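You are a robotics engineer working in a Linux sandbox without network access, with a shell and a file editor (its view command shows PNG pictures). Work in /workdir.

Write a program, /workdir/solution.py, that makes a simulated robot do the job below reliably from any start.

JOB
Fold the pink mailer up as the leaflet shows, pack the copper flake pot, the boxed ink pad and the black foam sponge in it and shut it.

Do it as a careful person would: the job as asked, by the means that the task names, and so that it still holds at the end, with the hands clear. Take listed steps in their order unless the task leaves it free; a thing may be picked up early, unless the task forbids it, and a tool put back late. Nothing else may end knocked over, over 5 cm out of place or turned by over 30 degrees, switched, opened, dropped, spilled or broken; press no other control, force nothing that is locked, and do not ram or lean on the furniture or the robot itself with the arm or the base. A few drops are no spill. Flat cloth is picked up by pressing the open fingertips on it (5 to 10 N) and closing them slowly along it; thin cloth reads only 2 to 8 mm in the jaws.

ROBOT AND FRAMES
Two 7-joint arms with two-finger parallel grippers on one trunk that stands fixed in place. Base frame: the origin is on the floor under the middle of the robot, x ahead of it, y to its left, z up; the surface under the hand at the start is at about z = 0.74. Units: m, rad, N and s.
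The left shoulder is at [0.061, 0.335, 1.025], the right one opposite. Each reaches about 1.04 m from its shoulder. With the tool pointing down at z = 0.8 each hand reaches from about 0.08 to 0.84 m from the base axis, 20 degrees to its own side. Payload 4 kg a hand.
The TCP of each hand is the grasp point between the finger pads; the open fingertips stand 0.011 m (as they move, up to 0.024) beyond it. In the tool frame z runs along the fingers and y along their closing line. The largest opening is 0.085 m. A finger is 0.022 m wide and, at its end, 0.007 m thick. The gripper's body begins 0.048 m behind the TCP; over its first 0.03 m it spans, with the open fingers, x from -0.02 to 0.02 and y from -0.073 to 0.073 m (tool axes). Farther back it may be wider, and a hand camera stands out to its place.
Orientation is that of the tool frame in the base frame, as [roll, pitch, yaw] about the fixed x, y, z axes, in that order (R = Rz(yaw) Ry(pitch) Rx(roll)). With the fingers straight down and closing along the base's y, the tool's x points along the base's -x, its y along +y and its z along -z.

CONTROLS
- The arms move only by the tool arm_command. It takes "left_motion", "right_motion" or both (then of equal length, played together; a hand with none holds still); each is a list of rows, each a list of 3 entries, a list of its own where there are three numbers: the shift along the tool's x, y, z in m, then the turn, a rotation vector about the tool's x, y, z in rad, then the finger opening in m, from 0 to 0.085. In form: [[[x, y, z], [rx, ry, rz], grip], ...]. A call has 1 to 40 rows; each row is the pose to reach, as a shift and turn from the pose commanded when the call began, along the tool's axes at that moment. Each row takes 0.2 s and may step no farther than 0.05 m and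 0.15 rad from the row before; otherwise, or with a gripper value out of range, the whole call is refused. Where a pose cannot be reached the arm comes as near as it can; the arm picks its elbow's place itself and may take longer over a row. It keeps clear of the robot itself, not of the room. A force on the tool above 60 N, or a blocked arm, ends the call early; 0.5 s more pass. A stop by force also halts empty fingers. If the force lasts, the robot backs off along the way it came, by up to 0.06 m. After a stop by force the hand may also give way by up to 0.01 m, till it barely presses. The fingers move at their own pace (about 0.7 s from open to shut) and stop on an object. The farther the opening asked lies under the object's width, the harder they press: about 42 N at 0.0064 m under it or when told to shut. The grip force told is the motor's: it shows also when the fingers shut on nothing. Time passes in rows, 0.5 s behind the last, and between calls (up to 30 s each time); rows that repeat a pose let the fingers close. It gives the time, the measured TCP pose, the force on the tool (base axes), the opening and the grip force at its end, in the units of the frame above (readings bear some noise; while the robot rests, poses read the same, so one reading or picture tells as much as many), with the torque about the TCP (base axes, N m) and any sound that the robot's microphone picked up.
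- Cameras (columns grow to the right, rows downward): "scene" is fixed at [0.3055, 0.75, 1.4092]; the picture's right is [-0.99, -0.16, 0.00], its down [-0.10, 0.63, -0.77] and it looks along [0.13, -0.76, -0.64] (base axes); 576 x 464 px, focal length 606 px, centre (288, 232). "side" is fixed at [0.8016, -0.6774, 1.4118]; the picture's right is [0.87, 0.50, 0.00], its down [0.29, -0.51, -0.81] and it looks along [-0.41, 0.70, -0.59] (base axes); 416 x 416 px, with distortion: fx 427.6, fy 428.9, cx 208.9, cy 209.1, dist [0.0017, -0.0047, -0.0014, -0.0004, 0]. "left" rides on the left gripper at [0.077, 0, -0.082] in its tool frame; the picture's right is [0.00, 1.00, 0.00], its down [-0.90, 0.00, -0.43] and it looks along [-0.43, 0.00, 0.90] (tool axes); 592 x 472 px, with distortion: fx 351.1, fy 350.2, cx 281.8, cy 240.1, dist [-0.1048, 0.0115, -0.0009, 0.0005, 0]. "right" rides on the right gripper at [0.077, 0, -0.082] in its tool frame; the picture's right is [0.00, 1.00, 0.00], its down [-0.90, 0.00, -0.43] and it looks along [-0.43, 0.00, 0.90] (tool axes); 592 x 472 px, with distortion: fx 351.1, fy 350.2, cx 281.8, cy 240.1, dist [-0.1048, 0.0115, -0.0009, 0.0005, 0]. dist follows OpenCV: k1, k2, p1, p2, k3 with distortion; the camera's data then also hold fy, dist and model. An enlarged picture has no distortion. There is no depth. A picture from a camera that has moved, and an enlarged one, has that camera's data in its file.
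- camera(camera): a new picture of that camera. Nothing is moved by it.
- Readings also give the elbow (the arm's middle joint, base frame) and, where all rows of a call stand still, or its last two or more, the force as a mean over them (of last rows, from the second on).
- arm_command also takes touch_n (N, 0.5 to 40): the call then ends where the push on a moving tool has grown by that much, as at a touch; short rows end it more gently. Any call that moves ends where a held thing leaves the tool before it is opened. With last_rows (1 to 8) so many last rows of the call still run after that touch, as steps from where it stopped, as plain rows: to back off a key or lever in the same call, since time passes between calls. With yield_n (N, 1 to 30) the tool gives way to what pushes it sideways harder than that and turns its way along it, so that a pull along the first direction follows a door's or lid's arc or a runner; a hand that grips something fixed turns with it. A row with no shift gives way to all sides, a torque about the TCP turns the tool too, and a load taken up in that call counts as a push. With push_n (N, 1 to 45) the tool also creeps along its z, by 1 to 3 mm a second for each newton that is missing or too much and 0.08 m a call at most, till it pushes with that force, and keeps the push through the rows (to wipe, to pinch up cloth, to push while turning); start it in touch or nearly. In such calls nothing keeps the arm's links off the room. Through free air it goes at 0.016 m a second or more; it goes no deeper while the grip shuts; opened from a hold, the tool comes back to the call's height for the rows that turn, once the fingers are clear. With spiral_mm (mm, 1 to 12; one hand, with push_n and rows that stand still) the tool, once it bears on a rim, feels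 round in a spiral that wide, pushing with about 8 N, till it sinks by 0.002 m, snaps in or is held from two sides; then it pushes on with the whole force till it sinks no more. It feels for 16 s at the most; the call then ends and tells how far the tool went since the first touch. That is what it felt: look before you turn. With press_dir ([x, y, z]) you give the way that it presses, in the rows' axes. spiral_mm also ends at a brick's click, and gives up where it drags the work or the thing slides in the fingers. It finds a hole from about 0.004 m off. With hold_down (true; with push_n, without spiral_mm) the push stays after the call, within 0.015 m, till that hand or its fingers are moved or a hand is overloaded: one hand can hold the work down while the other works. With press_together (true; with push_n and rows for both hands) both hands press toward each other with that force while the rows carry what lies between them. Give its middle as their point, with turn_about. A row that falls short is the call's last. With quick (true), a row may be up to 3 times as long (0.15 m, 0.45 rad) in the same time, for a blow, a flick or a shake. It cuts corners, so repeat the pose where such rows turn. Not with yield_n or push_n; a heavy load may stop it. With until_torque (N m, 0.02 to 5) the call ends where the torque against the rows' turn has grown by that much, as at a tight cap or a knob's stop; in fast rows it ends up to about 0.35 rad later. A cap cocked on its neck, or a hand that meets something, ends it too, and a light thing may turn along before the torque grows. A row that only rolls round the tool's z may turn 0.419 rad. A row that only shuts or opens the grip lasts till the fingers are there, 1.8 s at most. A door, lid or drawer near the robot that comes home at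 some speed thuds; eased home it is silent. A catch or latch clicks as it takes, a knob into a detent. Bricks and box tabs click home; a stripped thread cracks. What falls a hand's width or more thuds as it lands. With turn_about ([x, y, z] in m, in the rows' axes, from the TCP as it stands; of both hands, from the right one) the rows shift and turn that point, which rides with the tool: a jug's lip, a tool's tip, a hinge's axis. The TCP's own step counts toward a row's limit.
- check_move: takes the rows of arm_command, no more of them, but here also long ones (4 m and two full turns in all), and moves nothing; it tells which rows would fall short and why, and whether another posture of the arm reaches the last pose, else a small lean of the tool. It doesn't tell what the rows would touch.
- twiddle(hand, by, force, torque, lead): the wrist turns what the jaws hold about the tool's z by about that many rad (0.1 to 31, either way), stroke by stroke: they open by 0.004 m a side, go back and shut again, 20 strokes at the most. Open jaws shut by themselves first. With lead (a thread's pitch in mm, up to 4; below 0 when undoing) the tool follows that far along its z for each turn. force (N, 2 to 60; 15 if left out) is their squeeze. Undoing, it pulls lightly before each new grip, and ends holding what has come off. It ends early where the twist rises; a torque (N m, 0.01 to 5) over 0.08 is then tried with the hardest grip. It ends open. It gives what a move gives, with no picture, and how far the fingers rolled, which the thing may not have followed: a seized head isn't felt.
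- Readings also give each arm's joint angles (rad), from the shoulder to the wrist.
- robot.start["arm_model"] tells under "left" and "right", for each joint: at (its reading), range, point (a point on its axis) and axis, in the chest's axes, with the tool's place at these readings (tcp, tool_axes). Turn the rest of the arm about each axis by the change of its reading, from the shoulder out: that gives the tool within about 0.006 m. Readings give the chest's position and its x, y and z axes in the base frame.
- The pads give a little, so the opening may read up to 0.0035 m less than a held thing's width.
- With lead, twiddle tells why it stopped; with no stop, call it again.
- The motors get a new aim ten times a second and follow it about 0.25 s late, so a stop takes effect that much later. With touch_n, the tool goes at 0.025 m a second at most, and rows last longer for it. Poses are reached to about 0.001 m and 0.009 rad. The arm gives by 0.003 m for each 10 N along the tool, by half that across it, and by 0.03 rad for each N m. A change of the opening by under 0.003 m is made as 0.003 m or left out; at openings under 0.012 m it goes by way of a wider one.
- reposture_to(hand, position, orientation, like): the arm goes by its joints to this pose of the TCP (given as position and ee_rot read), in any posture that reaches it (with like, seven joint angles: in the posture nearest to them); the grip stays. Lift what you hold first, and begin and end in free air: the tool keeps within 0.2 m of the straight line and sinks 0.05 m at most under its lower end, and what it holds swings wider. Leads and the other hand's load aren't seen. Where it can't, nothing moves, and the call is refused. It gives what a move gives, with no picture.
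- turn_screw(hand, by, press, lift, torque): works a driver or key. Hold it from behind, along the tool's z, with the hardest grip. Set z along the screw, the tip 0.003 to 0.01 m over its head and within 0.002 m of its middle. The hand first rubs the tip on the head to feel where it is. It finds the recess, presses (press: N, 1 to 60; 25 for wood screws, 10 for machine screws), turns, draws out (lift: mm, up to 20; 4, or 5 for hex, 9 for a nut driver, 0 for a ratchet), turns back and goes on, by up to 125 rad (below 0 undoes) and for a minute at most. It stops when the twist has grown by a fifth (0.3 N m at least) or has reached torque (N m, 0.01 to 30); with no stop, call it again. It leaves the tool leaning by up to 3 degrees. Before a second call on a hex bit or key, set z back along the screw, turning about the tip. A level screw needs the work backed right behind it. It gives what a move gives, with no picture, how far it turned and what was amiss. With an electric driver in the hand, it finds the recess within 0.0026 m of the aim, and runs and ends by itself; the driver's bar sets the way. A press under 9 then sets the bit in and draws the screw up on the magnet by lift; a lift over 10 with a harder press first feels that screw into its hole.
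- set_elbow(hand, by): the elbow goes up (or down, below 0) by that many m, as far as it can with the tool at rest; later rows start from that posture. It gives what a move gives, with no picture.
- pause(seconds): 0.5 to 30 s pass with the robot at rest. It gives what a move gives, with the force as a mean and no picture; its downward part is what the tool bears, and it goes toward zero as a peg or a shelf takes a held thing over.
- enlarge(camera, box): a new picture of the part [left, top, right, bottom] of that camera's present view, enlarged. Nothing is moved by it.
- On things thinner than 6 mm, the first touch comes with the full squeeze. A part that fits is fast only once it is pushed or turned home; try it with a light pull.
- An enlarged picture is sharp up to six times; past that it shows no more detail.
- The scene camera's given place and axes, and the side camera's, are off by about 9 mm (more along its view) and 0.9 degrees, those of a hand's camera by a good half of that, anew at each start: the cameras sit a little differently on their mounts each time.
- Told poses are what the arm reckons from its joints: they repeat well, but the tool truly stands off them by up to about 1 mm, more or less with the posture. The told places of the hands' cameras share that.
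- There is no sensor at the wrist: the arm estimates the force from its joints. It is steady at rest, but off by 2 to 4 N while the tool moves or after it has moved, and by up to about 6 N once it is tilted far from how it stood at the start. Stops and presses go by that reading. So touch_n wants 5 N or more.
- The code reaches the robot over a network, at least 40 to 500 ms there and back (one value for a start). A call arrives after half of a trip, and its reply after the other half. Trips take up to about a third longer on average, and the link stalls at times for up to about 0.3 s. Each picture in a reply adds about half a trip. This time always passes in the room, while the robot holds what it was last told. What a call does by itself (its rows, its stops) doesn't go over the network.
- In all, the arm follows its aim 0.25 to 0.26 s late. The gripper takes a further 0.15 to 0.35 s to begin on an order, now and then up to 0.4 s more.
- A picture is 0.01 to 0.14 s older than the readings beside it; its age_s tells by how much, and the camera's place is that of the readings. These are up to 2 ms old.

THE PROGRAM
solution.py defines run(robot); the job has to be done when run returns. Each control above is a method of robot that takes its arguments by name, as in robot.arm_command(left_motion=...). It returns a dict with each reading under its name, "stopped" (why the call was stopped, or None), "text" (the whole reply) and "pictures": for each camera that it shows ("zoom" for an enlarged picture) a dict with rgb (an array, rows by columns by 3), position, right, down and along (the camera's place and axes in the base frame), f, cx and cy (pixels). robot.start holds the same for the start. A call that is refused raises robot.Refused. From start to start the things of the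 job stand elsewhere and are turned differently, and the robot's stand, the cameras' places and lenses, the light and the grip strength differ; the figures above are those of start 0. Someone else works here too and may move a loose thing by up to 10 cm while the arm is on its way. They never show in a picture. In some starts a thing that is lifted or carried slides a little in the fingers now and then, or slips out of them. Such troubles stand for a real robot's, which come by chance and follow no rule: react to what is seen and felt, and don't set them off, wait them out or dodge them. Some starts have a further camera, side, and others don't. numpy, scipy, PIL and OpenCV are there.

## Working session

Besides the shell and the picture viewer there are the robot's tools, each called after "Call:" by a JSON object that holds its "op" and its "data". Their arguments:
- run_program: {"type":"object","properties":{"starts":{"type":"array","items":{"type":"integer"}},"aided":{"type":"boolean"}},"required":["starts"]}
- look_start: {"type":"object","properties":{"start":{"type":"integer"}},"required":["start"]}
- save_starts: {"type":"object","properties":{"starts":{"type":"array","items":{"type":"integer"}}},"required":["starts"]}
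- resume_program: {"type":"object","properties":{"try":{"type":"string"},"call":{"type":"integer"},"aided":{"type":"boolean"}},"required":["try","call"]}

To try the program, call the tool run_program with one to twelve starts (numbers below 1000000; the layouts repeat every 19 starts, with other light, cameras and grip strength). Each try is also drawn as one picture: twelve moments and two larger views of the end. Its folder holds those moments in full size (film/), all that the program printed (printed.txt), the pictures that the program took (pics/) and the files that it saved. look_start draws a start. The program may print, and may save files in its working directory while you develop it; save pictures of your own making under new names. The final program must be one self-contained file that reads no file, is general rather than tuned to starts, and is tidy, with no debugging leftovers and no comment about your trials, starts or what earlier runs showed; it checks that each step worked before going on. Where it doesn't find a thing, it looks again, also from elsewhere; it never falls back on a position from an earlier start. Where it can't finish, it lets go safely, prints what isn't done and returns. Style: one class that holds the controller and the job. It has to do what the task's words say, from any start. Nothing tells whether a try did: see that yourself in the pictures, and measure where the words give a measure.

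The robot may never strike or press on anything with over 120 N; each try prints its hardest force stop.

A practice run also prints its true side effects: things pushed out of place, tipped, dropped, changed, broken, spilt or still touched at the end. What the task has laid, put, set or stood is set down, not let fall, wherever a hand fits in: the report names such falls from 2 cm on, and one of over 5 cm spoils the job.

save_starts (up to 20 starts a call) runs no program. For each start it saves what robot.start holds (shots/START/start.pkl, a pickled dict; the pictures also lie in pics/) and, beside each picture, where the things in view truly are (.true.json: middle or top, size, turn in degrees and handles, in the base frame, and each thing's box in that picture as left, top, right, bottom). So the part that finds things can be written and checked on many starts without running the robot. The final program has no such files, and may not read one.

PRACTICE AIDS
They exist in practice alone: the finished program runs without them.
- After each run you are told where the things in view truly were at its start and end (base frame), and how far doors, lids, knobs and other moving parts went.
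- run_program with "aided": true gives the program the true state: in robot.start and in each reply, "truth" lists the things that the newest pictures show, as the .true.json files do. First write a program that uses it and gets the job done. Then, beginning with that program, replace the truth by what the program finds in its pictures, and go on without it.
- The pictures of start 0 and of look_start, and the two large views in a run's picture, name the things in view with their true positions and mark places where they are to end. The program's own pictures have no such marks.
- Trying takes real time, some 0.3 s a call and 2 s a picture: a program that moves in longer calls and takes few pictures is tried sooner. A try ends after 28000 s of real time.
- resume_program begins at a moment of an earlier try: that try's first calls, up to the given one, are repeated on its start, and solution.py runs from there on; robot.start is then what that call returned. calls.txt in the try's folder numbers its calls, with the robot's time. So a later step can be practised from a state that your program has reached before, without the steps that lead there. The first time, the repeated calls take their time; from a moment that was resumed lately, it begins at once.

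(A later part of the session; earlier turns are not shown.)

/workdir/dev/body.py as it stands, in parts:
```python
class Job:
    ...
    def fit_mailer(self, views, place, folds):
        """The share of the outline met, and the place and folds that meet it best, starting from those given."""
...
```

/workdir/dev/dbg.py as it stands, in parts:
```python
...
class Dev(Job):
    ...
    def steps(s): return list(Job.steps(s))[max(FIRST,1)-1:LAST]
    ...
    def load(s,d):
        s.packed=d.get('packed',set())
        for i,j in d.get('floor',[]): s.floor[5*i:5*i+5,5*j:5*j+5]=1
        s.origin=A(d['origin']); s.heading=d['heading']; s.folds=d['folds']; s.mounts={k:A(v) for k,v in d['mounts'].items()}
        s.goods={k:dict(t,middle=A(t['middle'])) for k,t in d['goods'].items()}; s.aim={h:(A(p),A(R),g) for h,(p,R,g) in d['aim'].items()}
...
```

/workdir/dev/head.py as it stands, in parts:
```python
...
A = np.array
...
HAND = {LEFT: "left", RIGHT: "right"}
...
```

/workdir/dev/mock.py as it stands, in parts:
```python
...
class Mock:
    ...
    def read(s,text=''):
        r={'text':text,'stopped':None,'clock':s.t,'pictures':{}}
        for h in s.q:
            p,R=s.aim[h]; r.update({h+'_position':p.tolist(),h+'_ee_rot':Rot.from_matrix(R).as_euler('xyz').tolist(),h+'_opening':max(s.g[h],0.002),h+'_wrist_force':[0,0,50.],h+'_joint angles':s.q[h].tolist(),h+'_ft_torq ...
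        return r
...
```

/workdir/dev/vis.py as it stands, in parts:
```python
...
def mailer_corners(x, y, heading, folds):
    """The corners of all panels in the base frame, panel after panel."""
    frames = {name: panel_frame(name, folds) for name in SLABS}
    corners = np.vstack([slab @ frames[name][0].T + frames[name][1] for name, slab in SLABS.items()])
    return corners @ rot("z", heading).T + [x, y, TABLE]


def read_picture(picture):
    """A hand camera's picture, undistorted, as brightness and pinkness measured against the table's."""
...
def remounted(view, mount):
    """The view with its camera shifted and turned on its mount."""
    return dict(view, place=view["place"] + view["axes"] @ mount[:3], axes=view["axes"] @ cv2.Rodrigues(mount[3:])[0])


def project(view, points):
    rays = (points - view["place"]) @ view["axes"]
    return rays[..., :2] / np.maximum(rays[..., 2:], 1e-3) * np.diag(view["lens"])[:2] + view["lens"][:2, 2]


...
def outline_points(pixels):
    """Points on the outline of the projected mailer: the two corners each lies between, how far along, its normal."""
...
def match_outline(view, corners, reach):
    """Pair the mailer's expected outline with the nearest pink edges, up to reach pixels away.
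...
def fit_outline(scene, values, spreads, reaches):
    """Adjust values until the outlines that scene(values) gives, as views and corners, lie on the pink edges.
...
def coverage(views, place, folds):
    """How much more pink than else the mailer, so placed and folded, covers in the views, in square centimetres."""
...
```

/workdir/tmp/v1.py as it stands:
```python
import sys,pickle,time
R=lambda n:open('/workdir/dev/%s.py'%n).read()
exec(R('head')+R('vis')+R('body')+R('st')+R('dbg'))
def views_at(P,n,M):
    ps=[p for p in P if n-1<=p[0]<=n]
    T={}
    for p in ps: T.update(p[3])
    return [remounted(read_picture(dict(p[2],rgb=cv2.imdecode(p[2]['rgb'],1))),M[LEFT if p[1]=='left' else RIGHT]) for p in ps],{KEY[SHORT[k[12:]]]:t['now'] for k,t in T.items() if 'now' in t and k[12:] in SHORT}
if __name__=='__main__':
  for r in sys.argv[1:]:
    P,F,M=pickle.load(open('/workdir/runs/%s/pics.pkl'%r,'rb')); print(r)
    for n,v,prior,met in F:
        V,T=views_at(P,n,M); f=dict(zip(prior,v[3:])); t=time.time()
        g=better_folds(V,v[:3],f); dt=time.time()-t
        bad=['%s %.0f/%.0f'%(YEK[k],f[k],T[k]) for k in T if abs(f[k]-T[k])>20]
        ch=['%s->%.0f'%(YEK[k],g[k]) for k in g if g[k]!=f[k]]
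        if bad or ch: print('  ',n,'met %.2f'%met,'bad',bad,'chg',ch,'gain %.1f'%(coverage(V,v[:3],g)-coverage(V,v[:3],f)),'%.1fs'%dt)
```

```bash
cd /workdir && ls runs/070_start33 runs/069_start26 && for s in 33 34 36; do echo == $s; awk '/^2 raise/,/^The/' runs/070_start$s/log.txt | cut -c1-170; done
```

```text
runs/069_start26:
calls.txt
film.png
log.txt
pics.pkl
printed.txt
sheet0.jpg
solution.py
states.pkl

runs/070_start33:
calls.txt
film.png
log.txt
pics.pkl
printed.txt
sheet0.jpg
solution.py
states.pkl
== 33
2 raise the front wall #75 t=150
   plan #76 -1 -0.035 0
   go #78 l[30 -15 5] e[0 -0 7] F[-1 4 12] g85.6 r[-416 -68 256] e[0 -0 0] F[0 -2 -2] g0.0
   go #79 l[30 -16 5] e[0 -1 18] F[-1 9 28] g86.0 r[-416 -67 257] e[-0 0 1] F[0 -2 -2] g0.0
   go #80 l[30 -17 5] e[0 -2 22] F[-1 10 34] g86.0 r[-416 -67 257] e[-0 1 0] F[0 -2 -1] g0.0
   go #81 l[30 -17 5] e[0 -2 24] F[-1 11 38] g86.0 r[-416 -67 257] e[-0 1 1] F[0 -2 -2] g0.0
   go #82 l[30 -18 5] e[0 -3 24] F[-1 11 38] g86.3 r[-133 -36 7] e[1 -1 1] F[1 1 -2] g0.0
   go #83 l[32 -19 4] e[2 -4 23] F[1 5 35] g86.8 r[-121 -38 0] e[-9 -3 2] F[-17 1 9] g0.0
   preload #83 r[-121 -38 0] e[-9 -3 2] F[-17 1 9] g0.0
   go #84 l[35 -20 4] e[5 -4 23] F[2 7 35] g87.2 r[-91 -36 39] e[0 -1 1] F[-0 -0 -3] g0.0
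   go #85 l[35 -20 4] e[5 -4 23] F[3 8 35] g87.2 r[-139 -35 63] e[1 -0 1] F[1 -0 -1] g0.0
   locate #87 met 0.86 at[573 39] 61 err[0.5 0.1] 0.4 F=9/0
   go #89 l[28 -16 4] e[5 -5 23] F[2 7 34] g87.2 r[-135 -35 42] e[-0 -0 0] F[2 1 -3] g0.0
   go #90 l[28 -16 4] e[5 -5 23] F[2 7 35] g87.2 r[-31 -35 45] e[0 0 0] F[-0 1 -3] g0.0
   pushed #90 r[-31 -35 45] e[0 0 0] F[-0 1 -3] g0.0
   go #91 l[28 -16 4] e[5 -5 23] F[2 7 35] g87.2 r[-103 -35 82] e[0 -0 0] F[1 1 -3] g0.0
   >> 92 stopped in row 5 (left hand): the held thing left the tool
   locate #97 met 0.97 at[572 39] 61 err[0.1 -0.2] 0.4 F=0
  #101 again  ('[0 0 1]', 0, 0)
   plan #102 -1 -0.035 0
   go #104 l[30 -16 5] e[-0 -1 7] F[-1 4 12] g85.6 r[-423 -56 256] e[-0 1 0] F[-0 2 -2] g0.0
   go #105 l[30 -16 5] e[-0 -1 17] F[-2 8 27] g86.0 r[-423 -56 256] e[-1 2 0] F[-0 2 -2] g0.0
   go #106 l[30 -16 5] e[-0 -1 23] F[-2 10 33] g86.0 r[-423 -56 257] e[-1 2 0] F[-0 2 -2] g0.0
   go #107 l[30 -17 5] e[-0 -2 25] F[-3 11 38] g86.0 r[-423 -56 257] e[-1 2 0] F[-0 2 -2] g0.0
   go #108 l[30 -17 5] e[-0 -2 25] F[-3 11 38] g86.0 r[-133 -33 6] e[0 2 0] F[-1 -2 -2] g0.0
   go #109 l[32 -19 4] e[2 -4 25] F[-1 6 35] g86.8 r[-121 -36 0] e[-9 -1 2] F[-16 -0 5] g0.0
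   preload #109 r[-121 -36 0] e[-9 -1 2] F[-16 -0 5] g0.0
   go #110 l[34 -19 4] e[4 -4 24] F[2 6 35] g87.2 r[-101 -37 41] e[-10 -2 3] F[-20 -3 8] g0.0
   go #111 l[34 -19 4] e[4 -4 24] F[1 6 35] g87.2 r[-139 -34 63] e[1 1 0] F[1 0 -1] g0.0
   locate #113 met 0.85 at[578 42] 62 err[-0.1 0.1] -0.5 F=16
   go #115 l[28 -16 4] e[3 -4 24] F[2 6 35] g87.2 r[-134 -34 42] e[1 1 -0] F[1 1 -2] g0.0
   go #116 l[29 -17 3] e[5 -5 23] F[3 6 34] g88.0 r[-31 -34 45] e[-1 1 0] F[-5 3 0] g0.0
   pushed #116 r[-31 -34 45] e[-1 1 0] F[-5 3 0] g0.0
   go #117 l[29 -17 3] e[5 -5 23] F[3 6 34] g88.0 r[-103 -34 82] e[0 1 1] F[1 -1 -4] g0.0
   >> 118 stopped in row 5 (left hand): the held thing left the tool
   locate #123 met 0.97 at[580 43] 63 err[0.2 -0.1] 0.2 F=64/61
3 turn the blank square #124 t=275
   plan #125 1 0.03 0
   locate #133 met 0.98 at[461 -2] -0 err[-0.0 -0.0] -0.3 
4 crease the front wall #134 t=300
   plan #135 1 0.035 0
   go #137 l[-43 362 257] e[-0 0 1] F[-0 0 0] g0.0 r[29 15 8] e[-1 -0 8] F[-5 -2 13] g85.6
   go #138 l[-43 362 257] e[-1 0 1] F[-0 -0 0] g0.0 r[29 16 8] e[-1 1 17] F[-7 -4 29] g86.0
   go #139 l[-43 362 257] e[-1 -0 1] F[-0 -0 0] g0.0 r[29 16 8] e[-1 1 21] F[-10 -6 36] g86.0
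   go #140 l[-43 362 257] e[-1 -0 1] F[-0 -0 0] g0.0 r[29 16 7] e[-1 1 23] F[-10 -6 39] g86.0
   go #141 l[-122 34 78] e[-1 -0 1] F[1 -0 1] g0.0 r[29 16 7] e[-1 1 23] F[-10 -5 39] g86.0
   go #142 l[-13 35 27] e[-5 0 14] F[-14 4 28] g0.0 r[29 16 7] e[-1 1 23] F[-8 -5 38] g86.0
   pushed #142 l[-13 35 27] e[-5 0 14] F[-14 4 28] g0.0
   go #143 l[-93 36 97] e[0 1 -0] F[-0 -1 -1] g0.0 r[29 16 7] e[-1 1 23] F[-9 -5 39] g86.0
   locate #148 met 0.95 at[461 -2] -0 err[0.5 0.4] -0.3 F=83? Lfe=-33 Rfe=-33
The mailer is folded, packed and shut.
== 34
2 raise the front wall #76 t=137
   plan #89 1 0.035 35
   go #91 l[-146 217 256] e[-1 1 0] F[0 -0 1] g0.0 r[30 16 6] e[-0 1 8] F[-2 -3 14] g85.7
   go #92 l[-147 217 256] e[-1 0 0] F[0 -0 1] g0.0 r[30 17 5] e[-0 2 17] F[-3 -9 30] g86.0
   go #93 l[-147 217 256] e[-1 0 0] F[0 -0 1] g0.0 r[30 17 5] e[-1 2 21] F[-3 -11 36] g86.0
   go #94 l[-147 217 256] e[-1 0 0] F[0 -0 1] g0.0 r[30 17 5] e[-1 2 22] F[-3 -11 37] g86.0
   go #95 l[-147 217 256] e[-1 0 0] F[0 -0 1] g0.0 r[30 17 5] e[-1 2 24] F[-3 -11 39] g86.0
   go #96 l[-133 35 7] e[-0 0 1] F[-1 -1 2] g0.0 r[30 17 5] e[-1 2 23] F[-3 -12 40] g86.0
   go #97 l[-121 36 0] e[-9 1 2] F[-13 -0 12] g0.0 r[32 19 5] e[2 4 23] F[-1 -7 37] g86.4
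   preload #97 l[-121 36 0] e[-9 1 2] F[-13 -0 12] g0.0
   go #98 l[-103 37 39] e[-12 2 1] F[-17 2 9] g0.0 r[34 19 4] e[4 4 23] F[2 -7 36] g86.8
   go #99 l[-140 36 63] e[-0 1 0] F[0 1 0] g0.0 r[34 19 4] e[4 4 23] F[1 -7 37] g86.8
   locate #101 met 0.84 at[432 98] -33 err[0.1 -0.4] -0.3 F=14
   go #103 l[-135 36 47] e[0 1 -1] F[0 -1 0] g0.0 r[28 17 4] e[3 5 23] F[1 -7 37] g86.8
   go #104 l[-37 34 48] e[-2 -1 -1] F[-2 1 2] g0.0 r[33 18 3] e[9 5 22] F[7 -5 35] g88.0
   pushed #104 l[-37 34 48] e[-2 -1 -1] F[-2 1 2] g0.0
   go #105 l[-106 35 78] e[-1 -0 -0] F[1 -2 0] g0.0 r[33 18 3] e[9 5 22] F[6 -5 35] g88.0
   >> 106 stopped in row 5 (right hand): the held thing left the tool
   locate #111 met 0.98 at[439 95] -34 err[-0.4 0.8] 0.1 F=59/56
3 turn the blank square #112 t=192
   plan #113 -1 0.03 0
   locate #121 met 0.98 at[449 2] 0 err[0.5 0.4] 0.0 
4 crease the front wall #122 t=215
   plan #123 -1 -0.035 0
   go #125 l[29 -16 8] e[-1 -1 7] F[-2 2 16] g85.7 r[-29 -362 256] e[-0 0 0] F[-1 1 0] g0.0
   go #126 l[29 -16 8] e[-1 -1 17] F[-6 6 32] g85.7 r[-29 -362 256] e[-1 0 0] F[-1 1 0] g0.0
   go #127 l[29 -16 8] e[-1 -1 20] F[-8 7 37] g85.7 r[-29 -362 256] e[-1 0 0] F[-1 1 0] g0.0
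   go #128 l[29 -16 8] e[-1 -1 21] F[-9 8 40] g85.7 r[-29 -362 256] e[-1 0 0] F[-1 1 0] g0.0
   go #129 l[29 -17 7] e[-1 -2 21] F[-8 7 40] g85.7 r[-122 -36 73] e[1 -1 -0] F[-1 0 -2] g0.0
   >> 130 stopped in row 14 (left hand): the force on the tool passed its limit at 60 N (the readings are from after the stop); the commande
While trying to crease the front wall: stopped in row 14 (left hand): the force on the tool passed its limit at 60 N (the readings are from after the stop); the commanded
   >> 135 left hand out of reach, approached as far as the arm can: row 4 (row 4: joint 6 at its end (1 is at the shoulder); short by 0.035 
   locate #141 met 0.98 at[470 1] 0 err[0.4 1.0] 0.3 F=80? Lfe=-7/-5 Rfe=-7/-5
The mailer is folded, packed and shut.
== 36
2 raise the front wall #74 t=133
   plan #75 -1 -0.035 0
   go #78 l[30 -16 5] e[-0 -1 18] F[-0 9 27] g85.5 r[-373 -45 256] e[-0 1 -0] F[2 1 1] g0.0
   go #79 l[30 -17 5] e[-0 -2 23] F[-0 11 34] g86.1 r[-373 -45 256] e[-0 1 -0] F[2 1 0] g0.0
   go #80 l[30 -17 5] e[-0 -2 25] F[0 12 37] g86.1 r[-373 -45 256] e[-0 1 -0] F[2 1 0] g0.0
   go #81 l[30 -18 5] e[-0 -3 26] F[0 12 39] g86.1 r[-373 -45 256] e[-0 1 -0] F[2 1 0] g0.0
   go #82 l[30 -18 5] e[-1 -3 26] F[0 12 38] g86.1 r[-132 -34 6] e[1 1 -0] F[1 -0 0] g0.0
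   go #83 l[31 -19 4] e[1 -4 26] F[1 8 37] g86.3 r[-122 -37 0] e[-10 -2 2] F[-15 1 9] g0.0
   preload #83 r[-122 -37 0] e[-10 -2 2] F[-15 1 9] g0.0
   go #84 l[34 -20 4] e[4 -5 25] F[4 8 35] g87.1 r[-103 -38 39] e[-12 -3 1] F[-20 -1 9] g0.0
   go #85 l[34 -20 4] e[4 -5 25] F[4 8 36] g87.1 r[-140 -34 63] e[-0 1 0] F[3 -1 -2] g0.0
   locate #87 met 0.86 at[579 -13] 60 err[-0.2 0.7] -0.1 F=16
   go #89 l[27 -17 4] e[4 -5 25] F[4 8 35] g87.1 r[-135 -35 42] e[0 0 -0] F[3 -1 2] g0.0
   go #90 l[28 -17 4] e[4 -5 25] F[4 7 35] g87.1 r[-32 -34 46] e[-1 1 0] F[-5 -1 2] g0.0
   pushed #90 r[-32 -34 46] e[-1 1 0] F[-5 -1 2] g0.0
   go #91 l[28 -17 4] e[4 -5 25] F[4 7 35] g87.1 r[-104 -34 81] e[-0 1 -1] F[0 -0 1] g0.0
   >> 92 stopped in row 6 (left hand): the held thing left the tool
   locate #97 met 0.97 at[579 -14] 60 err[0.1 0.3] 0.2 F=64/61
3 turn the blank square #98 t=190
   plan #99 1 0.03 0
   locate #107 met 0.98 at[460 -1] -0 err[0.4 0.7] -0.2 
4 crease the front wall #108 t=214
   plan #109 1 0.035 0
   go #111 l[-41 361 256] e[0 0 0] F[1 0 1] g0.0 r[31 15 8] e[1 0 8] F[-2 -2 13] g85.5
   go #112 l[-42 361 257] e[0 0 1] F[1 -0 1] g0.0 r[31 16 8] e[1 1 17] F[-6 -6 30] g85.5
   go #113 l[-42 361 257] e[0 0 1] F[1 0 1] g0.0 r[31 16 7] e[1 1 21] F[-8 -8 35] g86.1
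   go #114 l[-42 361 257] e[0 -0 1] F[1 0 1] g0.0 r[31 16 7] e[1 1 23] F[-8 -7 38] g86.1
   go #115 l[-121 35 78] e[0 0 1] F[1 0 2] g0.0 r[31 16 7] e[1 1 23] F[-8 -7 38] g86.1
   go #116 l[-9 35 27] e[-2 1 14] F[-13 6 31] g0.0 r[34 17 7] e[4 2 23] F[-3 -3 35] g86.1
   pushed #116 l[-9 35 27] e[-2 1 14] F[-13 6 31] g0.0
   go #117 l[-93 35 97] e[1 0 0] F[1 1 0] g0.0 r[34 18 7] e[4 3 23] F[-3 -4 36] g86.1
   locate #122 met 0.97 at[464 -1] -0 err[-0.0 0.5] -0.5 F=82? Lfe=-30 Rfe=-30
The mailer is folded, packed and shut.
```

```bash
cd /workdir && for s in 19 31 33 29; do echo == $s; awk '/^16 fold/,/^The/' runs/069_start$s/log.txt | grep -v locate | cut -c1-120 | head -9; done; sed -n 351,360p runs/069_start19/calls.txt | tr '\n' ';'; echo; sed -n 401,410p runs/069_start31/calls.txt | tr '\n' ';'; echo; sed -n 372,381p runs/069_start33/calls.txt | tr '\n' ';'; echo; for d in runs/065_start* runs/069_start*; do awk '/^4 crease/,/^5 raise/' $d/log.txt | grep locate | sed 's/.*err[^]]*\] *[-0-9.]*//' | tr '\n' ';'; done; echo; grep -n "def shut_lid" -A14 dev/st_065.py | tail -9
```

```text
== 19
16 fold the left wing #333 t=718
   wing #342 l[54 44 129] e[0 2 1] F[-3 -2 -0] g8.4
   >> 344 stopped in row 5 (right hand): the held thing left the tool
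17 shut the lid #350 t=763
   >> 357 stopped in row 24 (left hand): the held thing left the tool
   >> 358 stopped in row 16 (right hand): the held thing left the tool
   lid75 #359 l[-29 30 82] e[1 -1 2] F[-1 1 5] g42.0 r[-3 -99 43] e[0 -0 0] F[1 -3 -2] g75.6
   home #360 l[-49 29 64] e[0 -1 -0] F[-1 -0 4] g60.0 r[-3 -99 43] e[-0 -0 0] F[1 -1 -0] g75.6
The mailer is folded, packed and shut.
== 31
16 fold the left wing #383 t=786
   wing #392 l[53 44 128] e[-0 2 -0] F[2 -0 3] g8.4
   >> 394 stopped in row 5 (right hand): the held thing left the tool
17 shut the lid #400 t=830
   >> 408 stopped in row 25 (left hand): the held thing left the tool
   lid75 #409 l[-29 30 79] e[1 -0 -1] F[0 0 1] g43.1 r[-5 -99 36] e[-2 0 -4] F[1 -1 -1] g73.5
   home #410 l[-48 29 64] e[1 -1 -0] F[-0 -1 2] g60.5 r[-5 -99 36] e[-2 0 -4] F[1 -1 -1] g73.5
The mailer is folded, packed and shut.
== 33
16 fold the left wing #354 t=849
   wing #363 l[53 44 129] e[-0 2 1] F[-1 2 1] g8.4
   >> 365 stopped in row 5 (right hand): the held thing left the tool
17 shut the lid #371 t=897
   >> 378 stopped in row 4 (right hand): the held thing left the tool
   >> 379 stopped in row 29 (left hand): the held thing left the tool
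   lid75 #380 l[-29 31 81] e[1 1 1] F[-1 0 3] g42.0 r[-3 -99 40] e[-0 0 1] F[1 -0 -1] g75.6
   home #381 l[-47 30 68] e[3 0 5] F[-0 1 7] g60.8 r[-3 -99 40] e[-0 0 0] F[0 -0 -3] g75.6
  #391 again B=91 F=90 Lbe=90 Lfe=90 Li=90 Lo=90 Lt=89 Lw=97 Rfe=90 Ri=87 Ro=90 Rt=92 Rw=96 lid=47 tuck=42 ('[0 1 1]', 0
== 29
16 fold the left wing #346 t=729
   wing #355 l[54 44 129] e[0 2 1] F[-1 6 1] g8.5
   >> 357 stopped in row 5 (right hand): the held thing left the tool
17 shut the lid #363 t=773
   >> 371 stopped in row 27 (left hand): the held thing left the tool
   >> 372 stopped in row 3 (left hand): the held thing left the tool
   lid75 #373 l[-30 30 80] e[0 -0 0] F[-1 -1 3] g41.2 r[1 -95 59] e[4 3 18] F[-5 -1 37] g84.4
   home #374 l[-49 30 64] e[0 0 0] F[2 -0 4] g60.7 r[1 -95 59] e[4 3 18] F[-5 -1 37] g84.4
   >> 376 stopped in row 5 (right hand): the held thing left the tool
351 770.1 s arm_command;352 771.8 s arm_command;353 773.3 s arm_command;354 774.6 s arm_command;355 775.4 s arm_command;356 782.6 s arm_command;357 788.4 s arm_command;358 792.5 s arm_command;359 793.7 s arm_command;360 795.7 s arm_command;
401 836.7 s arm_command;402 838.4 s arm_command;403 840.2 s arm_command;404 841.7 s arm_command;405 842.6 s arm_command;406 843.4 s arm_command;407 849.8 s arm_command;408 855.9 s arm_command;409 860.4 s arm_command;410 862.6 s arm_command;
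372 904.4 s arm_command;373 906.8 s arm_command;374 908.9 s arm_command;375 910.4 s arm_command;376 911.5 s arm_command;377 918.9 s arm_command;378 920.5 s arm_command;379 927.0 s arm_command;380 929.9 s arm_command;381 932.1 s arm_command;
 F=80? Lfe=-27/-24 Rfe=-26/-24; F=82? Lfe=-31 Rfe=-31; F=82? Lfe=-32 Rfe=-31; F=81? Lfe=-29 Rfe=-29; F=82? Lfe=-31 Rfe=-31; F=82? Lfe=-31 Rfe=-31; F=80? Lfe=-26/-24 Rfe=-26; F=83? Lfe=-34 Rfe=-33; F=81? Lfe=-27 Rfe=-28/-26; F=81? Lfe=-27 Rfe=-28; F=82? Lfe=-32 Rfe=-31; F=83? Lfe=-33? Rfe=-33; F=82? Lfe=-30 Rfe=-30; F=82? Lfe=-31 Rfe=-31; F=81? Lfe=-28/-26 Rfe=-27; F=82? Lfe=-30 Rfe=-29; F=79? Lfe=-25/-22 Rfe=-23; F=83? Lfe=-34 Rfe=-34?; F=83? Lfe=-33 Rfe=-33?; F=80? Lfe=-27 Rfe=-28/-26; F=83? Lfe=-32 Rfe=-32; F=81? Lfe=-28 Rfe=-28; F=79? Lfe=-10/-8 Rfe=-10/-8;
452-        self.steady_box(-s)
453-        stages = [(-12, 50, 0.018, 0.02), (0, 59, 0.018, 0.02), (15, 62, 0.02, 0.02), (30, 72, 0.026, 0.025), (40, 92, 0.032, 0.032),
454-                  (47, 110, 0.034, 0.038), (52, 118, 0.034, 0.04), (63, 118, 0.034, 0.04), (69, 110, 0.027, 0.04), (75, 102, 0.018, 0.04)]
455-        poses = [self.over_corner(s, *stage) for stage in stages]
456-        self.go(s, self.raised(poses[0], 0.04), poses[0])
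457-        self.go(s, *poses[1:], step=0.008, pace=0.06)
458-        self.note("lid75")  #D
459-        self.go(s, press(76), press(85), press(93), step=0.006)
460-        self.note("home")  #D
```

```bash
cd /workdir && for r in 063_start7 064_start7 065_start0; do grep -A6 "def steady_box" runs/$r/solution.py | grep -E "pose = |bear"; done; cat runs/064_start7/log.txt 2>/dev/null | cut -c1-150 | head -30; grep -E "lid75|anchor|steady" runs/064_start7/printed.txt | cut -c1-200 | head; echo; grep -E "locate|survey" runs/069_start26/log.txt | cut -c1-110; cat tmp/v3.py | head -40
```

```text
        pose = self.at([-0.02, s * 0.099, 0.0655], tool(s, 270, out=15), 0.05)
        self.bear_down(s, 18)
        pose = self.at([-0.003, s * 0.099, 0.0655], tool(s, 270, out=15), 0.075)
        self.bear_down(s, 38)
        pose = self.at([-0.003, s * 0.099, 0.0655], tool(s, 270, out=15), 0.075)
        self.bear_down(s, 38)
   lid75 #433 l[-29 30 84] e[1 -0 2] F[3 1 4] g42.0 r[-1 -97 60] e[2 2 19] F[-3 -1 36] g79.6
  #436 lid75 F=90 Lfe=90 Lt=88 Lw=97 Rfe=90 Ri=86 Ro=90 Rt=93 Rw=100 lid=70 tuck=103 ('[3 1 1]', 0, 0)

   survey #23 met 0.94 at[531 -0] -159 err[-0.2 0.7] -0.3
   locate #74 met 0.97 at[530 -1] -159 err[-0.6 -0.1] -0.3 
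   locate #95 met 0.82 at[533 -2] -160 err[0.5 -2.3] -0.6 F=13/21
   locate #104 met 0.97 at[531 -0] -159 err[-0.8 -0.3] -0.2 F=62?
   locate #115 met 0.97 at[459 -0] -0 err[-0.5 -0.4] -0.2 
   locate #130 met 0.97 at[461 0] -0 err[-0.9 -0.6] -0.3 F=79? Lfe=-25/-22 Rfe=-23
   locate #155 met 0.92 at[489 1] -0 err[-1.0 1.3] -0.1 B=64? Rfe=-19?
   locate #167 met 0.87 at[491 0] 0 err[-0.4 1.5] 0.1 B=60? Lfe=92/88
   locate #179 met 0.89 at[489 0] -0 err[-0.2 1.2] -0.0 Lfe=93/88 Rfe=89/87
   locate #192 met 0.87 at[489 -1] -1 err[-0.0 0.5] -0.4 B=65? Lfe=94/88 Lbe=92/87
   locate #205 met 0.96 at[489 1] 1 err[-0.6 1.5] 0.4 Lfe=95/88 Lbe=93/87 Rbe=89
   locate #240 met 0.91 at[493 0] 0 err[-0.6 1.4] 0.0 F=91? B=90? Lfe=95/88 Ro=88/90 Rt=89/92 Ri=91/88
   locate #266 met 0.91 at[496 -1] -0 err[1.3 1.2] -0.4 Lfe=95/90 Lo=90 Lt=89/92 Li=91/88
   locate #281 met 0.92 at[497 -1] -1 err[2.2 0.8] -0.6 Lfe=95/90
   locate #299 met 0.92 at[497 -1] -0 err[1.9 0.9] -0.5 Lfe=95/90
   locate #317 met 0.92 at[497 -1] -1 err[2.2 0.7] -0.6 Lfe=95/90
   locate #340 met 0.87 at[493 1] 0 err[1.1 1.1] 0.4 tuck=52/57 Rw=96
   locate #357 met 0.87 at[493 3] 1 err[-2.1 1.2] -0.2 Lfe=95/90 Lt=88/92 Lw=51/95
   locate #377 met 0.82 at[495 4] 2 err[-2.1 0.5] -0.7 tuck=52/44 Lfe=95/90 Lt=87/92 Lw=54/101
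   locate #396 met 0.81 at[495 5] 3 err[-1.7 1.1] -0.1 tuck=50/44 Lt=87/92 Lw=101/103
   locate #413 met 0.93 at[495 6] 3 err[-2.4 0.8] 0.3 lid=91/88 tuck=89/92 Lfe=95/90 Lt=87/92 Lw=95/102 Rw=95
import sys; exec(open('/workdir/tmp/v1.py').read().split("if __name__")[0])
for r in sys.argv[1:]:
    P,F,M=pickle.load(open('/workdir/runs/%s/pics.pkl'%r,'rb')); print(r)
    for n,v,prior,met in F:
        V,T=views_at(P,n,M); f=dict(zip(prior,v[3:]))
        if len(V)<2 or met<0.5: continue
        g=better_folds(V,v[:3],f)
        bad=lambda f:['%s %.0f/%.0f'%(YEK[k],f[k],T[k]) for k in T if abs(f[k]-T[k])>15]
        if g!=f:
            m2,v2=Job.fit_mailer(None,V,v[:3],g); f2=dict(zip(g,v2[3:]))
            print('  ',n,'met %.2f -> %.2f'%(met,m2),bad(f),'=>',bad(f2),[YEK[k] for k in g if g[k]!=f[k]])
        elif bad(f): print('  ',n,'met %.2f'%met,bad(f),'missed')
```

```bash
cd /workdir && cat tmp/v1.py; cat > tmp/v4.py <<'E'
import sys; exec(open('/workdir/tmp/v1.py').read().split("if __name__")[0])
P,F,M=pickle.load(open('/workdir/runs/%s/pics.pkl'%sys.argv[1],'rb')); print({k:np.round(v*1000,1) for k,v in M.items()})
rows=[]
for n,v,prior,met in F:
    if n not in map(int,sys.argv[2:]): continue
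    V,T=views_at(P,n,M); f=dict(zip(prior,v[3:])); ims=[]
    print(n,met,'cov',coverage(V,v[:3],f),'true',coverage(V,v[:3],{**f,**T}), 'refit',Job.fit_mailer(None,V,v[:3],{**f,**T})[0])
    for view in V:
        p=[q for q in P if n-2<q[0]<=n and q[1]==HAND[view['side']]][0][2]
        rgb=cv2.undistort(cv2.imdecode(p['rgb'],1),view['lens'],A(p['dist'],float))
        pk=cv2.cvtColor(np.clip(view['pink']*500,0,255).astype(np.uint8),cv2.COLOR_GRAY2RGB)
        c=mailer_corners(*v[:3],f); st,en,sh,no=outline_points(project(view,c)); pts=project(view,c[st]+sh*(c[en]-c[st]))
        for q in pts: cv2.circle(rgb,tuple(map(int,q)),1,(0,255,0),-1)
        ims.append(np.vstack([rgb[:340],pk[:340]]))
    rows.append(np.hstack(ims))
cv2.imwrite('/workdir/tmp/v4.png',np.vstack(rows)[...,::-1])
E
python3 tmp/v4.py 069_start26 357
```

```text
import sys,pickle,time
R=lambda n:open('/workdir/dev/%s.py'%n).read()
exec(R('head')+R('vis')+R('body')+R('st')+R('dbg'))
def views_at(P,n,M):
    ps=[p for p in P if n-1<=p[0]<=n]
    T={}
    for p in ps: T.update(p[3])
    return [remounted(read_picture(dict(p[2],rgb=cv2.imdecode(p[2]['rgb'],1))),M[LEFT if p[1]=='left' else RIGHT]) for p in ps],{KEY[SHORT[k[12:]]]:t['now'] for k,t in T.items() if 'now' in t and k[12:] in SHORT}
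if __name__=='__main__':
  for r in sys.argv[1:]:
    P,F,M=pickle.load(open('/workdir/runs/%s/pics.pkl'%r,'rb')); print(r)
    for n,v,prior,met in F:
        V,T=views_at(P,n,M); f=dict(zip(prior,v[3:])); t=time.time()
        g=better_folds(V,v[:3],f); dt=time.time()-t
        bad=['%s %.0f/%.0f'%(YEK[k],f[k],T[k]) for k in T if abs(f[k]-T[k])>20]
        ch=['%s->%.0f'%(YEK[k],g[k]) for k in g if g[k]!=f[k]]
        if bad or ch: print('  ',n,'met %.2f'%met,'bad',bad,'chg',ch,'gain %.1f'%(coverage(V,v[:3],g)-coverage(V,v[:3],f)),'%.1fs'%dt)
{1: array([ -5.1,  -4.8,  -7.9, -11.6,  12. ,   4.9]), -1: array([ 2.7,  0.8,  0.6, -7.7, -3.8,  1.6])}
357 0.8669527896995708 cov 569.8621360006523 true 564.3049737511541 refit 0.8421052631578947Traceback (most recent call last):
  File "/workdir/tmp/v4.py", line 9, in <module>
    p=[q for q in P if n-2<q[0]<=n and q[1]==HAND[view['side']]][0][2]
                                                  ~~~~^^^^^^^^
KeyError: 'side'
```

View /workdir/tmp/v4.png

```text
The path /workdir/tmp/v4.png does not exist. Please provide a valid path.
```

```bash
cd /workdir && sed -i "s/    for view in V:/    for view,q in zip(V,[q for q in P if n-1<=q[0]<=n]):/; s/        p=\[q for q.*/        p=q[2]/" tmp/v4.py && python3 tmp/v4.py 069_start26 357
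```

```text
{1: array([ -5.1,  -4.8,  -7.9, -11.6,  12. ,   4.9]), -1: array([ 2.7,  0.8,  0.6, -7.7, -3.8,  1.6])}
357 0.8669527896995708 cov 569.8621360006523 true 564.3049737511541 refit 0.8421052631578947
```

View /workdir/tmp/v4.png

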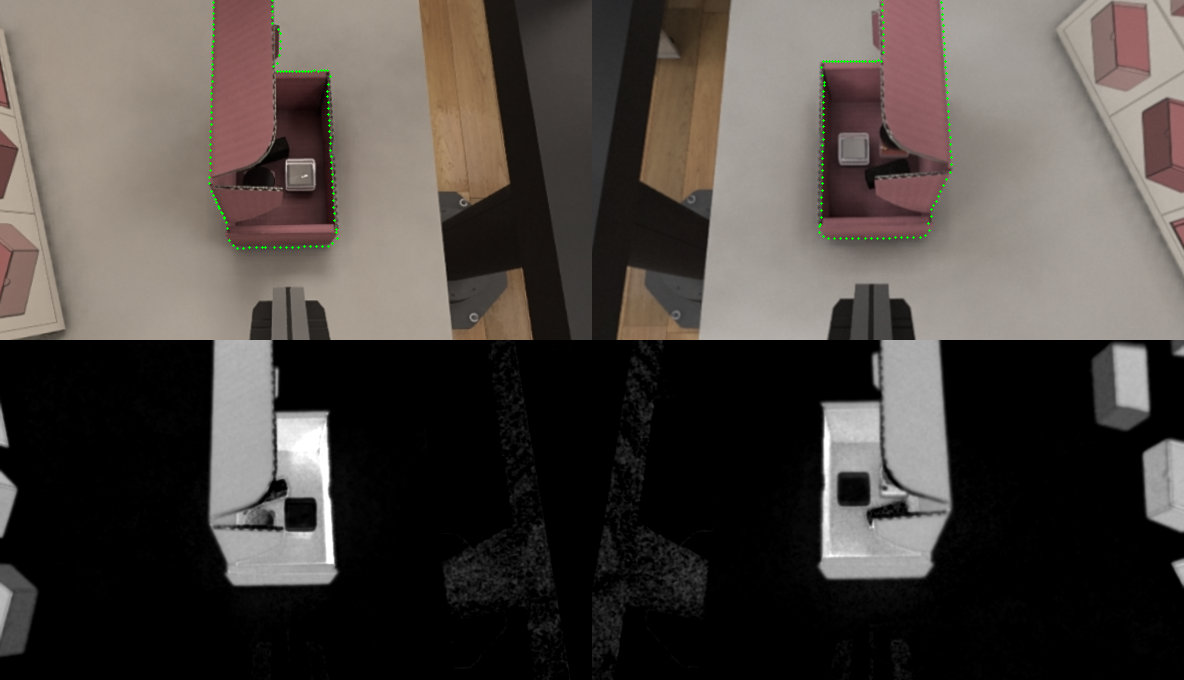

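```bash
cd /workdir && nproc && cat > tmp/v5.py <<'E'
import os; os.environ['OMP_NUM_THREADS']=os.environ['OPENBLAS_NUM_THREADS']='1'
import sys,glob; exec(open('/workdir/tmp/v1.py').read().split("if __name__")[0])
cv2.setNumThreads(1)
from multiprocessing import Pool
J=Job.__new__(Job); S=[s[2] for s in J.steps()]
def one(d):
    out=[]
    try: P,F,M=pickle.load(open(d+'/pics.pkl','rb')); st=pickle.load(open(d+'/states.pkl','rb'))
    except Exception as e: return [d+str(e)]
    for n,v,prior,met in F:
        V,T=views_at(P,n,M); k=max(k for k in st if st[k]['n']<n); ex=S[k-1]; f=dict(zip(prior,v[3:]))
        if len(V)<2 or not ex: continue
        if met>=0.95 and all(abs(f[p]-a)<15 for p,a in ex.items()): continue
        r=[]
        for sh in (1,0,0.5):
            g={**prior,**{p:prior[p]+sh*(a-prior[p]) for p,a in ex.items()}}; m,w=Job.fit_mailer(None,V,v[:3],g); g=dict(zip(g,w[3:]))
            r.append((m,max([abs(g[p]-T[p]) for p in ex if p in T] or [-1])))
        if max(r[1][0],r[2][0])>r[0][0]-0.01: out.append('%s step %d #%d '%(d[-11:],k,n)+' '.join('%.3f(%.0f)'%x for x in r))
    return out
for o in Pool(os.cpu_count()).map(one,sorted(glob.glob('/workdir/runs/06[59]_start*'))): 
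    for l in o: print(l)
E
timeout 570 python3 tmp/v5.py
```

```text
2
065_start17 step 17 #360 0.543(45) 0.467(43) 0.987(2)
065_start17 step 17 #379 0.494(45) 0.982(2) 0.987(2)
065_start17 step 17 #398 0.562(44) 0.996(1) 0.996(2)
065_start17 step 17 #417 0.492(45) 0.996(1) 0.996(1)
/065_start2 step 17 #418 0.490(46) 0.444(47) 0.988(2)
/065_start2 step 17 #437 0.494(45) 0.987(2) 0.988(1)
/065_start2 step 17 #456 0.504(46) 0.996(1) 0.996(1)
/065_start2 step 17 #475 0.492(45) 0.996(1) 0.996(1)
/065_start4 step 4 #124 0.945(1) 0.861(33) 0.944(2)
/065_start4 step 17 #363 0.486(47) 0.481(43) 0.988(3)
/065_start4 step 17 #382 0.490(44) 0.991(1) 0.992(2)
/065_start4 step 17 #401 0.559(45) 0.992(1) 0.988(2)
/065_start4 step 17 #421 0.548(44) 0.979(1) 0.979(1)
/065_start6 step 2 #99 0.837(57) 0.959(0) 0.960(1)
069_start21 step 5 #138 0.460(-1) 0.938(-1) 0.499(-1)
069_start26 step 16 #357 0.855(3) 0.777(94) 0.867(44)
069_start26 step 16 #377 0.824(1) 0.815(50) 0.802(26)
069_start29 step 5 #120 0.469(-1) 0.938(-1) 0.463(-1)
069_start33 step 2 #96 0.876(74) 0.984(0) 0.858(21)
069_start33 step 17 #387 0.484(48) 0.438(44) 0.988(2)
069_start34 step 2 #131 0.830(-1) 0.868(-1) 0.974(-1)
069_start36 step 4 #127 0.788(28) 0.935(7) 0.981(2)
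```

```bash
cd /workdir && cat > tmp/v6.py <<'E'
import os; os.environ['OMP_NUM_THREADS']=os.environ['OPENBLAS_NUM_THREADS']='1'
import sys,glob; exec(open('/workdir/tmp/v1.py').read().split("if __name__")[0])
np.set_printoptions(precision=1,suppress=True,linewidth=150)
Z={1:np.zeros(6),-1:np.zeros(6)}
for d in sys.argv[1:]:
    P,F,M=pickle.load(open('/workdir/runs/%s/pics.pkl'%d,'rb')); print(d,M[1]*1000,M[-1]*1000)
    L=[]; ang={}
    for n,v,prior,met in F:
        V,T=views_at(P,n,Z); ps=[p for p in P if n-1<=p[0]<=n]; m=[p[3]['pink mailer'] for p in ps if 'pink mailer' in p[3]]
        if len(V)<2 or not m: continue
        f={**dict(zip(prior,v[3:])),**T}; c=mailer_corners(*m[0]['centre'][:2],v[2],f)
        L+=[(V[0],c,0),(V[1],c,1)]
    sc=lambda x:[(remounted(v,x[6*k:6*k+6]),c) for v,c,k in L]
    x,met=fit_outline(sc,np.r_[M[1],M[-1]],A(([0.005]*3+[0.01]*3)*2),(8,5,4)); print('  all-view fit',x*1000,'%.3f'%met)
    for k in (0,1):
        for y in (np.r_[M[1],M[-1]],x):
            e=np.concatenate([match_outline(v,c,4)[0](v,c) for (v,c),l in zip(sc(y),L) if l[2]==k]); print('   cam',k,'mean %.2f rms %.2f'%(e.mean(),np.sqrt((e**2).mean())),end='')
        print()
    m=[p[3]['pink mailer'] for p in P[:10] if 'pink mailer' in p[3]][0]; st=pickle.load(open('/workdir/runs/%s/states.pkl'%d,'rb'))[1]; c=mailer_corners(*st['origin'][:2],st['heading'],{})
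    for p in P[:10]:
        v=read_picture(dict(p[2],rgb=cv2.imdecode(p[2]['rgb'],1))); k=p[1]!='left'; o=[]
        for y in (np.r_[M[1],M[-1]],x):
            w=remounted(v,y[6*k:6*k+6]); e=match_outline(w,c,6)[0](w,c); o.append('%d %.2f %.2f'%(len(e),e.mean(),np.sqrt((e**2).mean())))
        print('    ',p[0],p[1],*o,p[2].get('age_s'),sep=' | ')
E
timeout 570 python3 tmp/v6.py 069_start26 069_start22
```

```text
069_start26 [ -5.1  -4.8  -7.9 -11.6  12.    4.9] [ 2.7  0.8  0.6 -7.7 -3.8  1.6]
  all-view fit [ -6.1  -2.8  -8.1 -11.1  14.3   3.4   6.7   0.7  -0.8 -10.5 -10.5   4.2] 0.872
   cam 0 mean 0.44 rms 1.71   cam 0 mean 0.44 rms 1.50
   cam 1 mean 0.49 rms 1.78   cam 1 mean 0.28 rms 1.28
     | 4 | left | 115 0.19 0.66 | 116 0.65 1.41 | 0.028
     | 5 | right | 128 0.12 0.98 | 127 0.35 1.49 | 0.043
     | 7 | left | 87 0.50 1.05 | 88 0.36 1.74 | 0.045
     | 8 | right | 103 0.31 1.04 | 102 0.13 1.70 | 0.045
     | 11 | left | 165 -0.06 1.19 | 165 -0.19 1.86 | 0.049
     | 13 | left | 132 -0.07 0.84 | 134 -0.17 1.15 | 0.024
     | 15 | left | 150 0.02 1.19 | 145 -0.36 2.26 | 0.045
     | 18 | right | 167 0.18 1.26 | 166 0.03 2.31 | 0.034
     | 20 | right | 136 -0.17 0.95 | 134 -0.68 1.45 | 0.053
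     | 22 | right | 148 -0.14 1.35 | 144 -1.04 1.65 | 0.051
069_start22 [ 0.7  2.7 -7.3 -4.9 -4.8 -2.6] [ 2.3 -1.3 -3.  -2.4  6.5  1.6]
  all-view fit [ 1.5  1.7 -8.1 -7.9 -5.3 -1.7  1.5 -1.4 -3.9 -3.1  7.1  1. ] 0.862
   cam 0 mean 0.38 rms 1.26   cam 0 mean 0.25 rms 1.08
   cam 1 mean 0.51 rms 1.29   cam 1 mean 0.28 rms 1.15
     | 4 | left | 75 -0.05 0.67 | 75 -0.05 0.87 | 0.027
     | 5 | right | 53 0.59 1.00 | 53 0.51 1.06 | 0.047
     | 7 | left | 145 -0.01 0.76 | 146 -0.10 0.97 | 0.035
     | 8 | right | 96 0.56 1.07 | 96 0.40 1.03 | 0.045
     | 11 | left | 146 -0.09 0.75 | 144 -0.31 1.08 | 0.02
     | 13 | left | 144 -0.02 0.57 | 143 -0.31 0.84 | 0.029
     | 15 | left | 155 -0.09 0.87 | 154 -0.12 1.13 | 0.041
     | 18 | right | 160 -0.02 0.89 | 160 -0.38 1.33 | 0.031
     | 20 | right | 152 0.14 0.45 | 151 -0.20 0.78 | 0.04
     | 22 | right | 175 -0.28 1.30 | 176 -0.63 1.46 | 0.036
```

```bash
cd /workdir && python3 - <<'E'
import pickle,numpy as np,cv2
ims=[]
for k in (10,8,0):
    d=pickle.load(open('shots/%d/start.pkl'%k,'rb')); c=d['pictures']['scene']; im=np.ascontiguousarray(c['rgb'])
    for x in (0.65,0.7,0.75,0.8):
        pts=[]
        for y in (-0.25,0.25):
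            q=np.array([x,y,0.74])-c['position']; z=q@c['along']; pts.append((int(c['cx']+c['f']*(q@c['right'])/z),int(c['cy']+c['f']*(q@c['down'])/z)))
        cv2.line(im,*pts,(0,255,0) if x==0.7 else (0,0,255),1)
    ims.append(cv2.resize(im,(500,400)))
cv2.imwrite('tmp/leaf.png',np.hstack(ims)[...,::-1])
E
```

```text
(no output)
```

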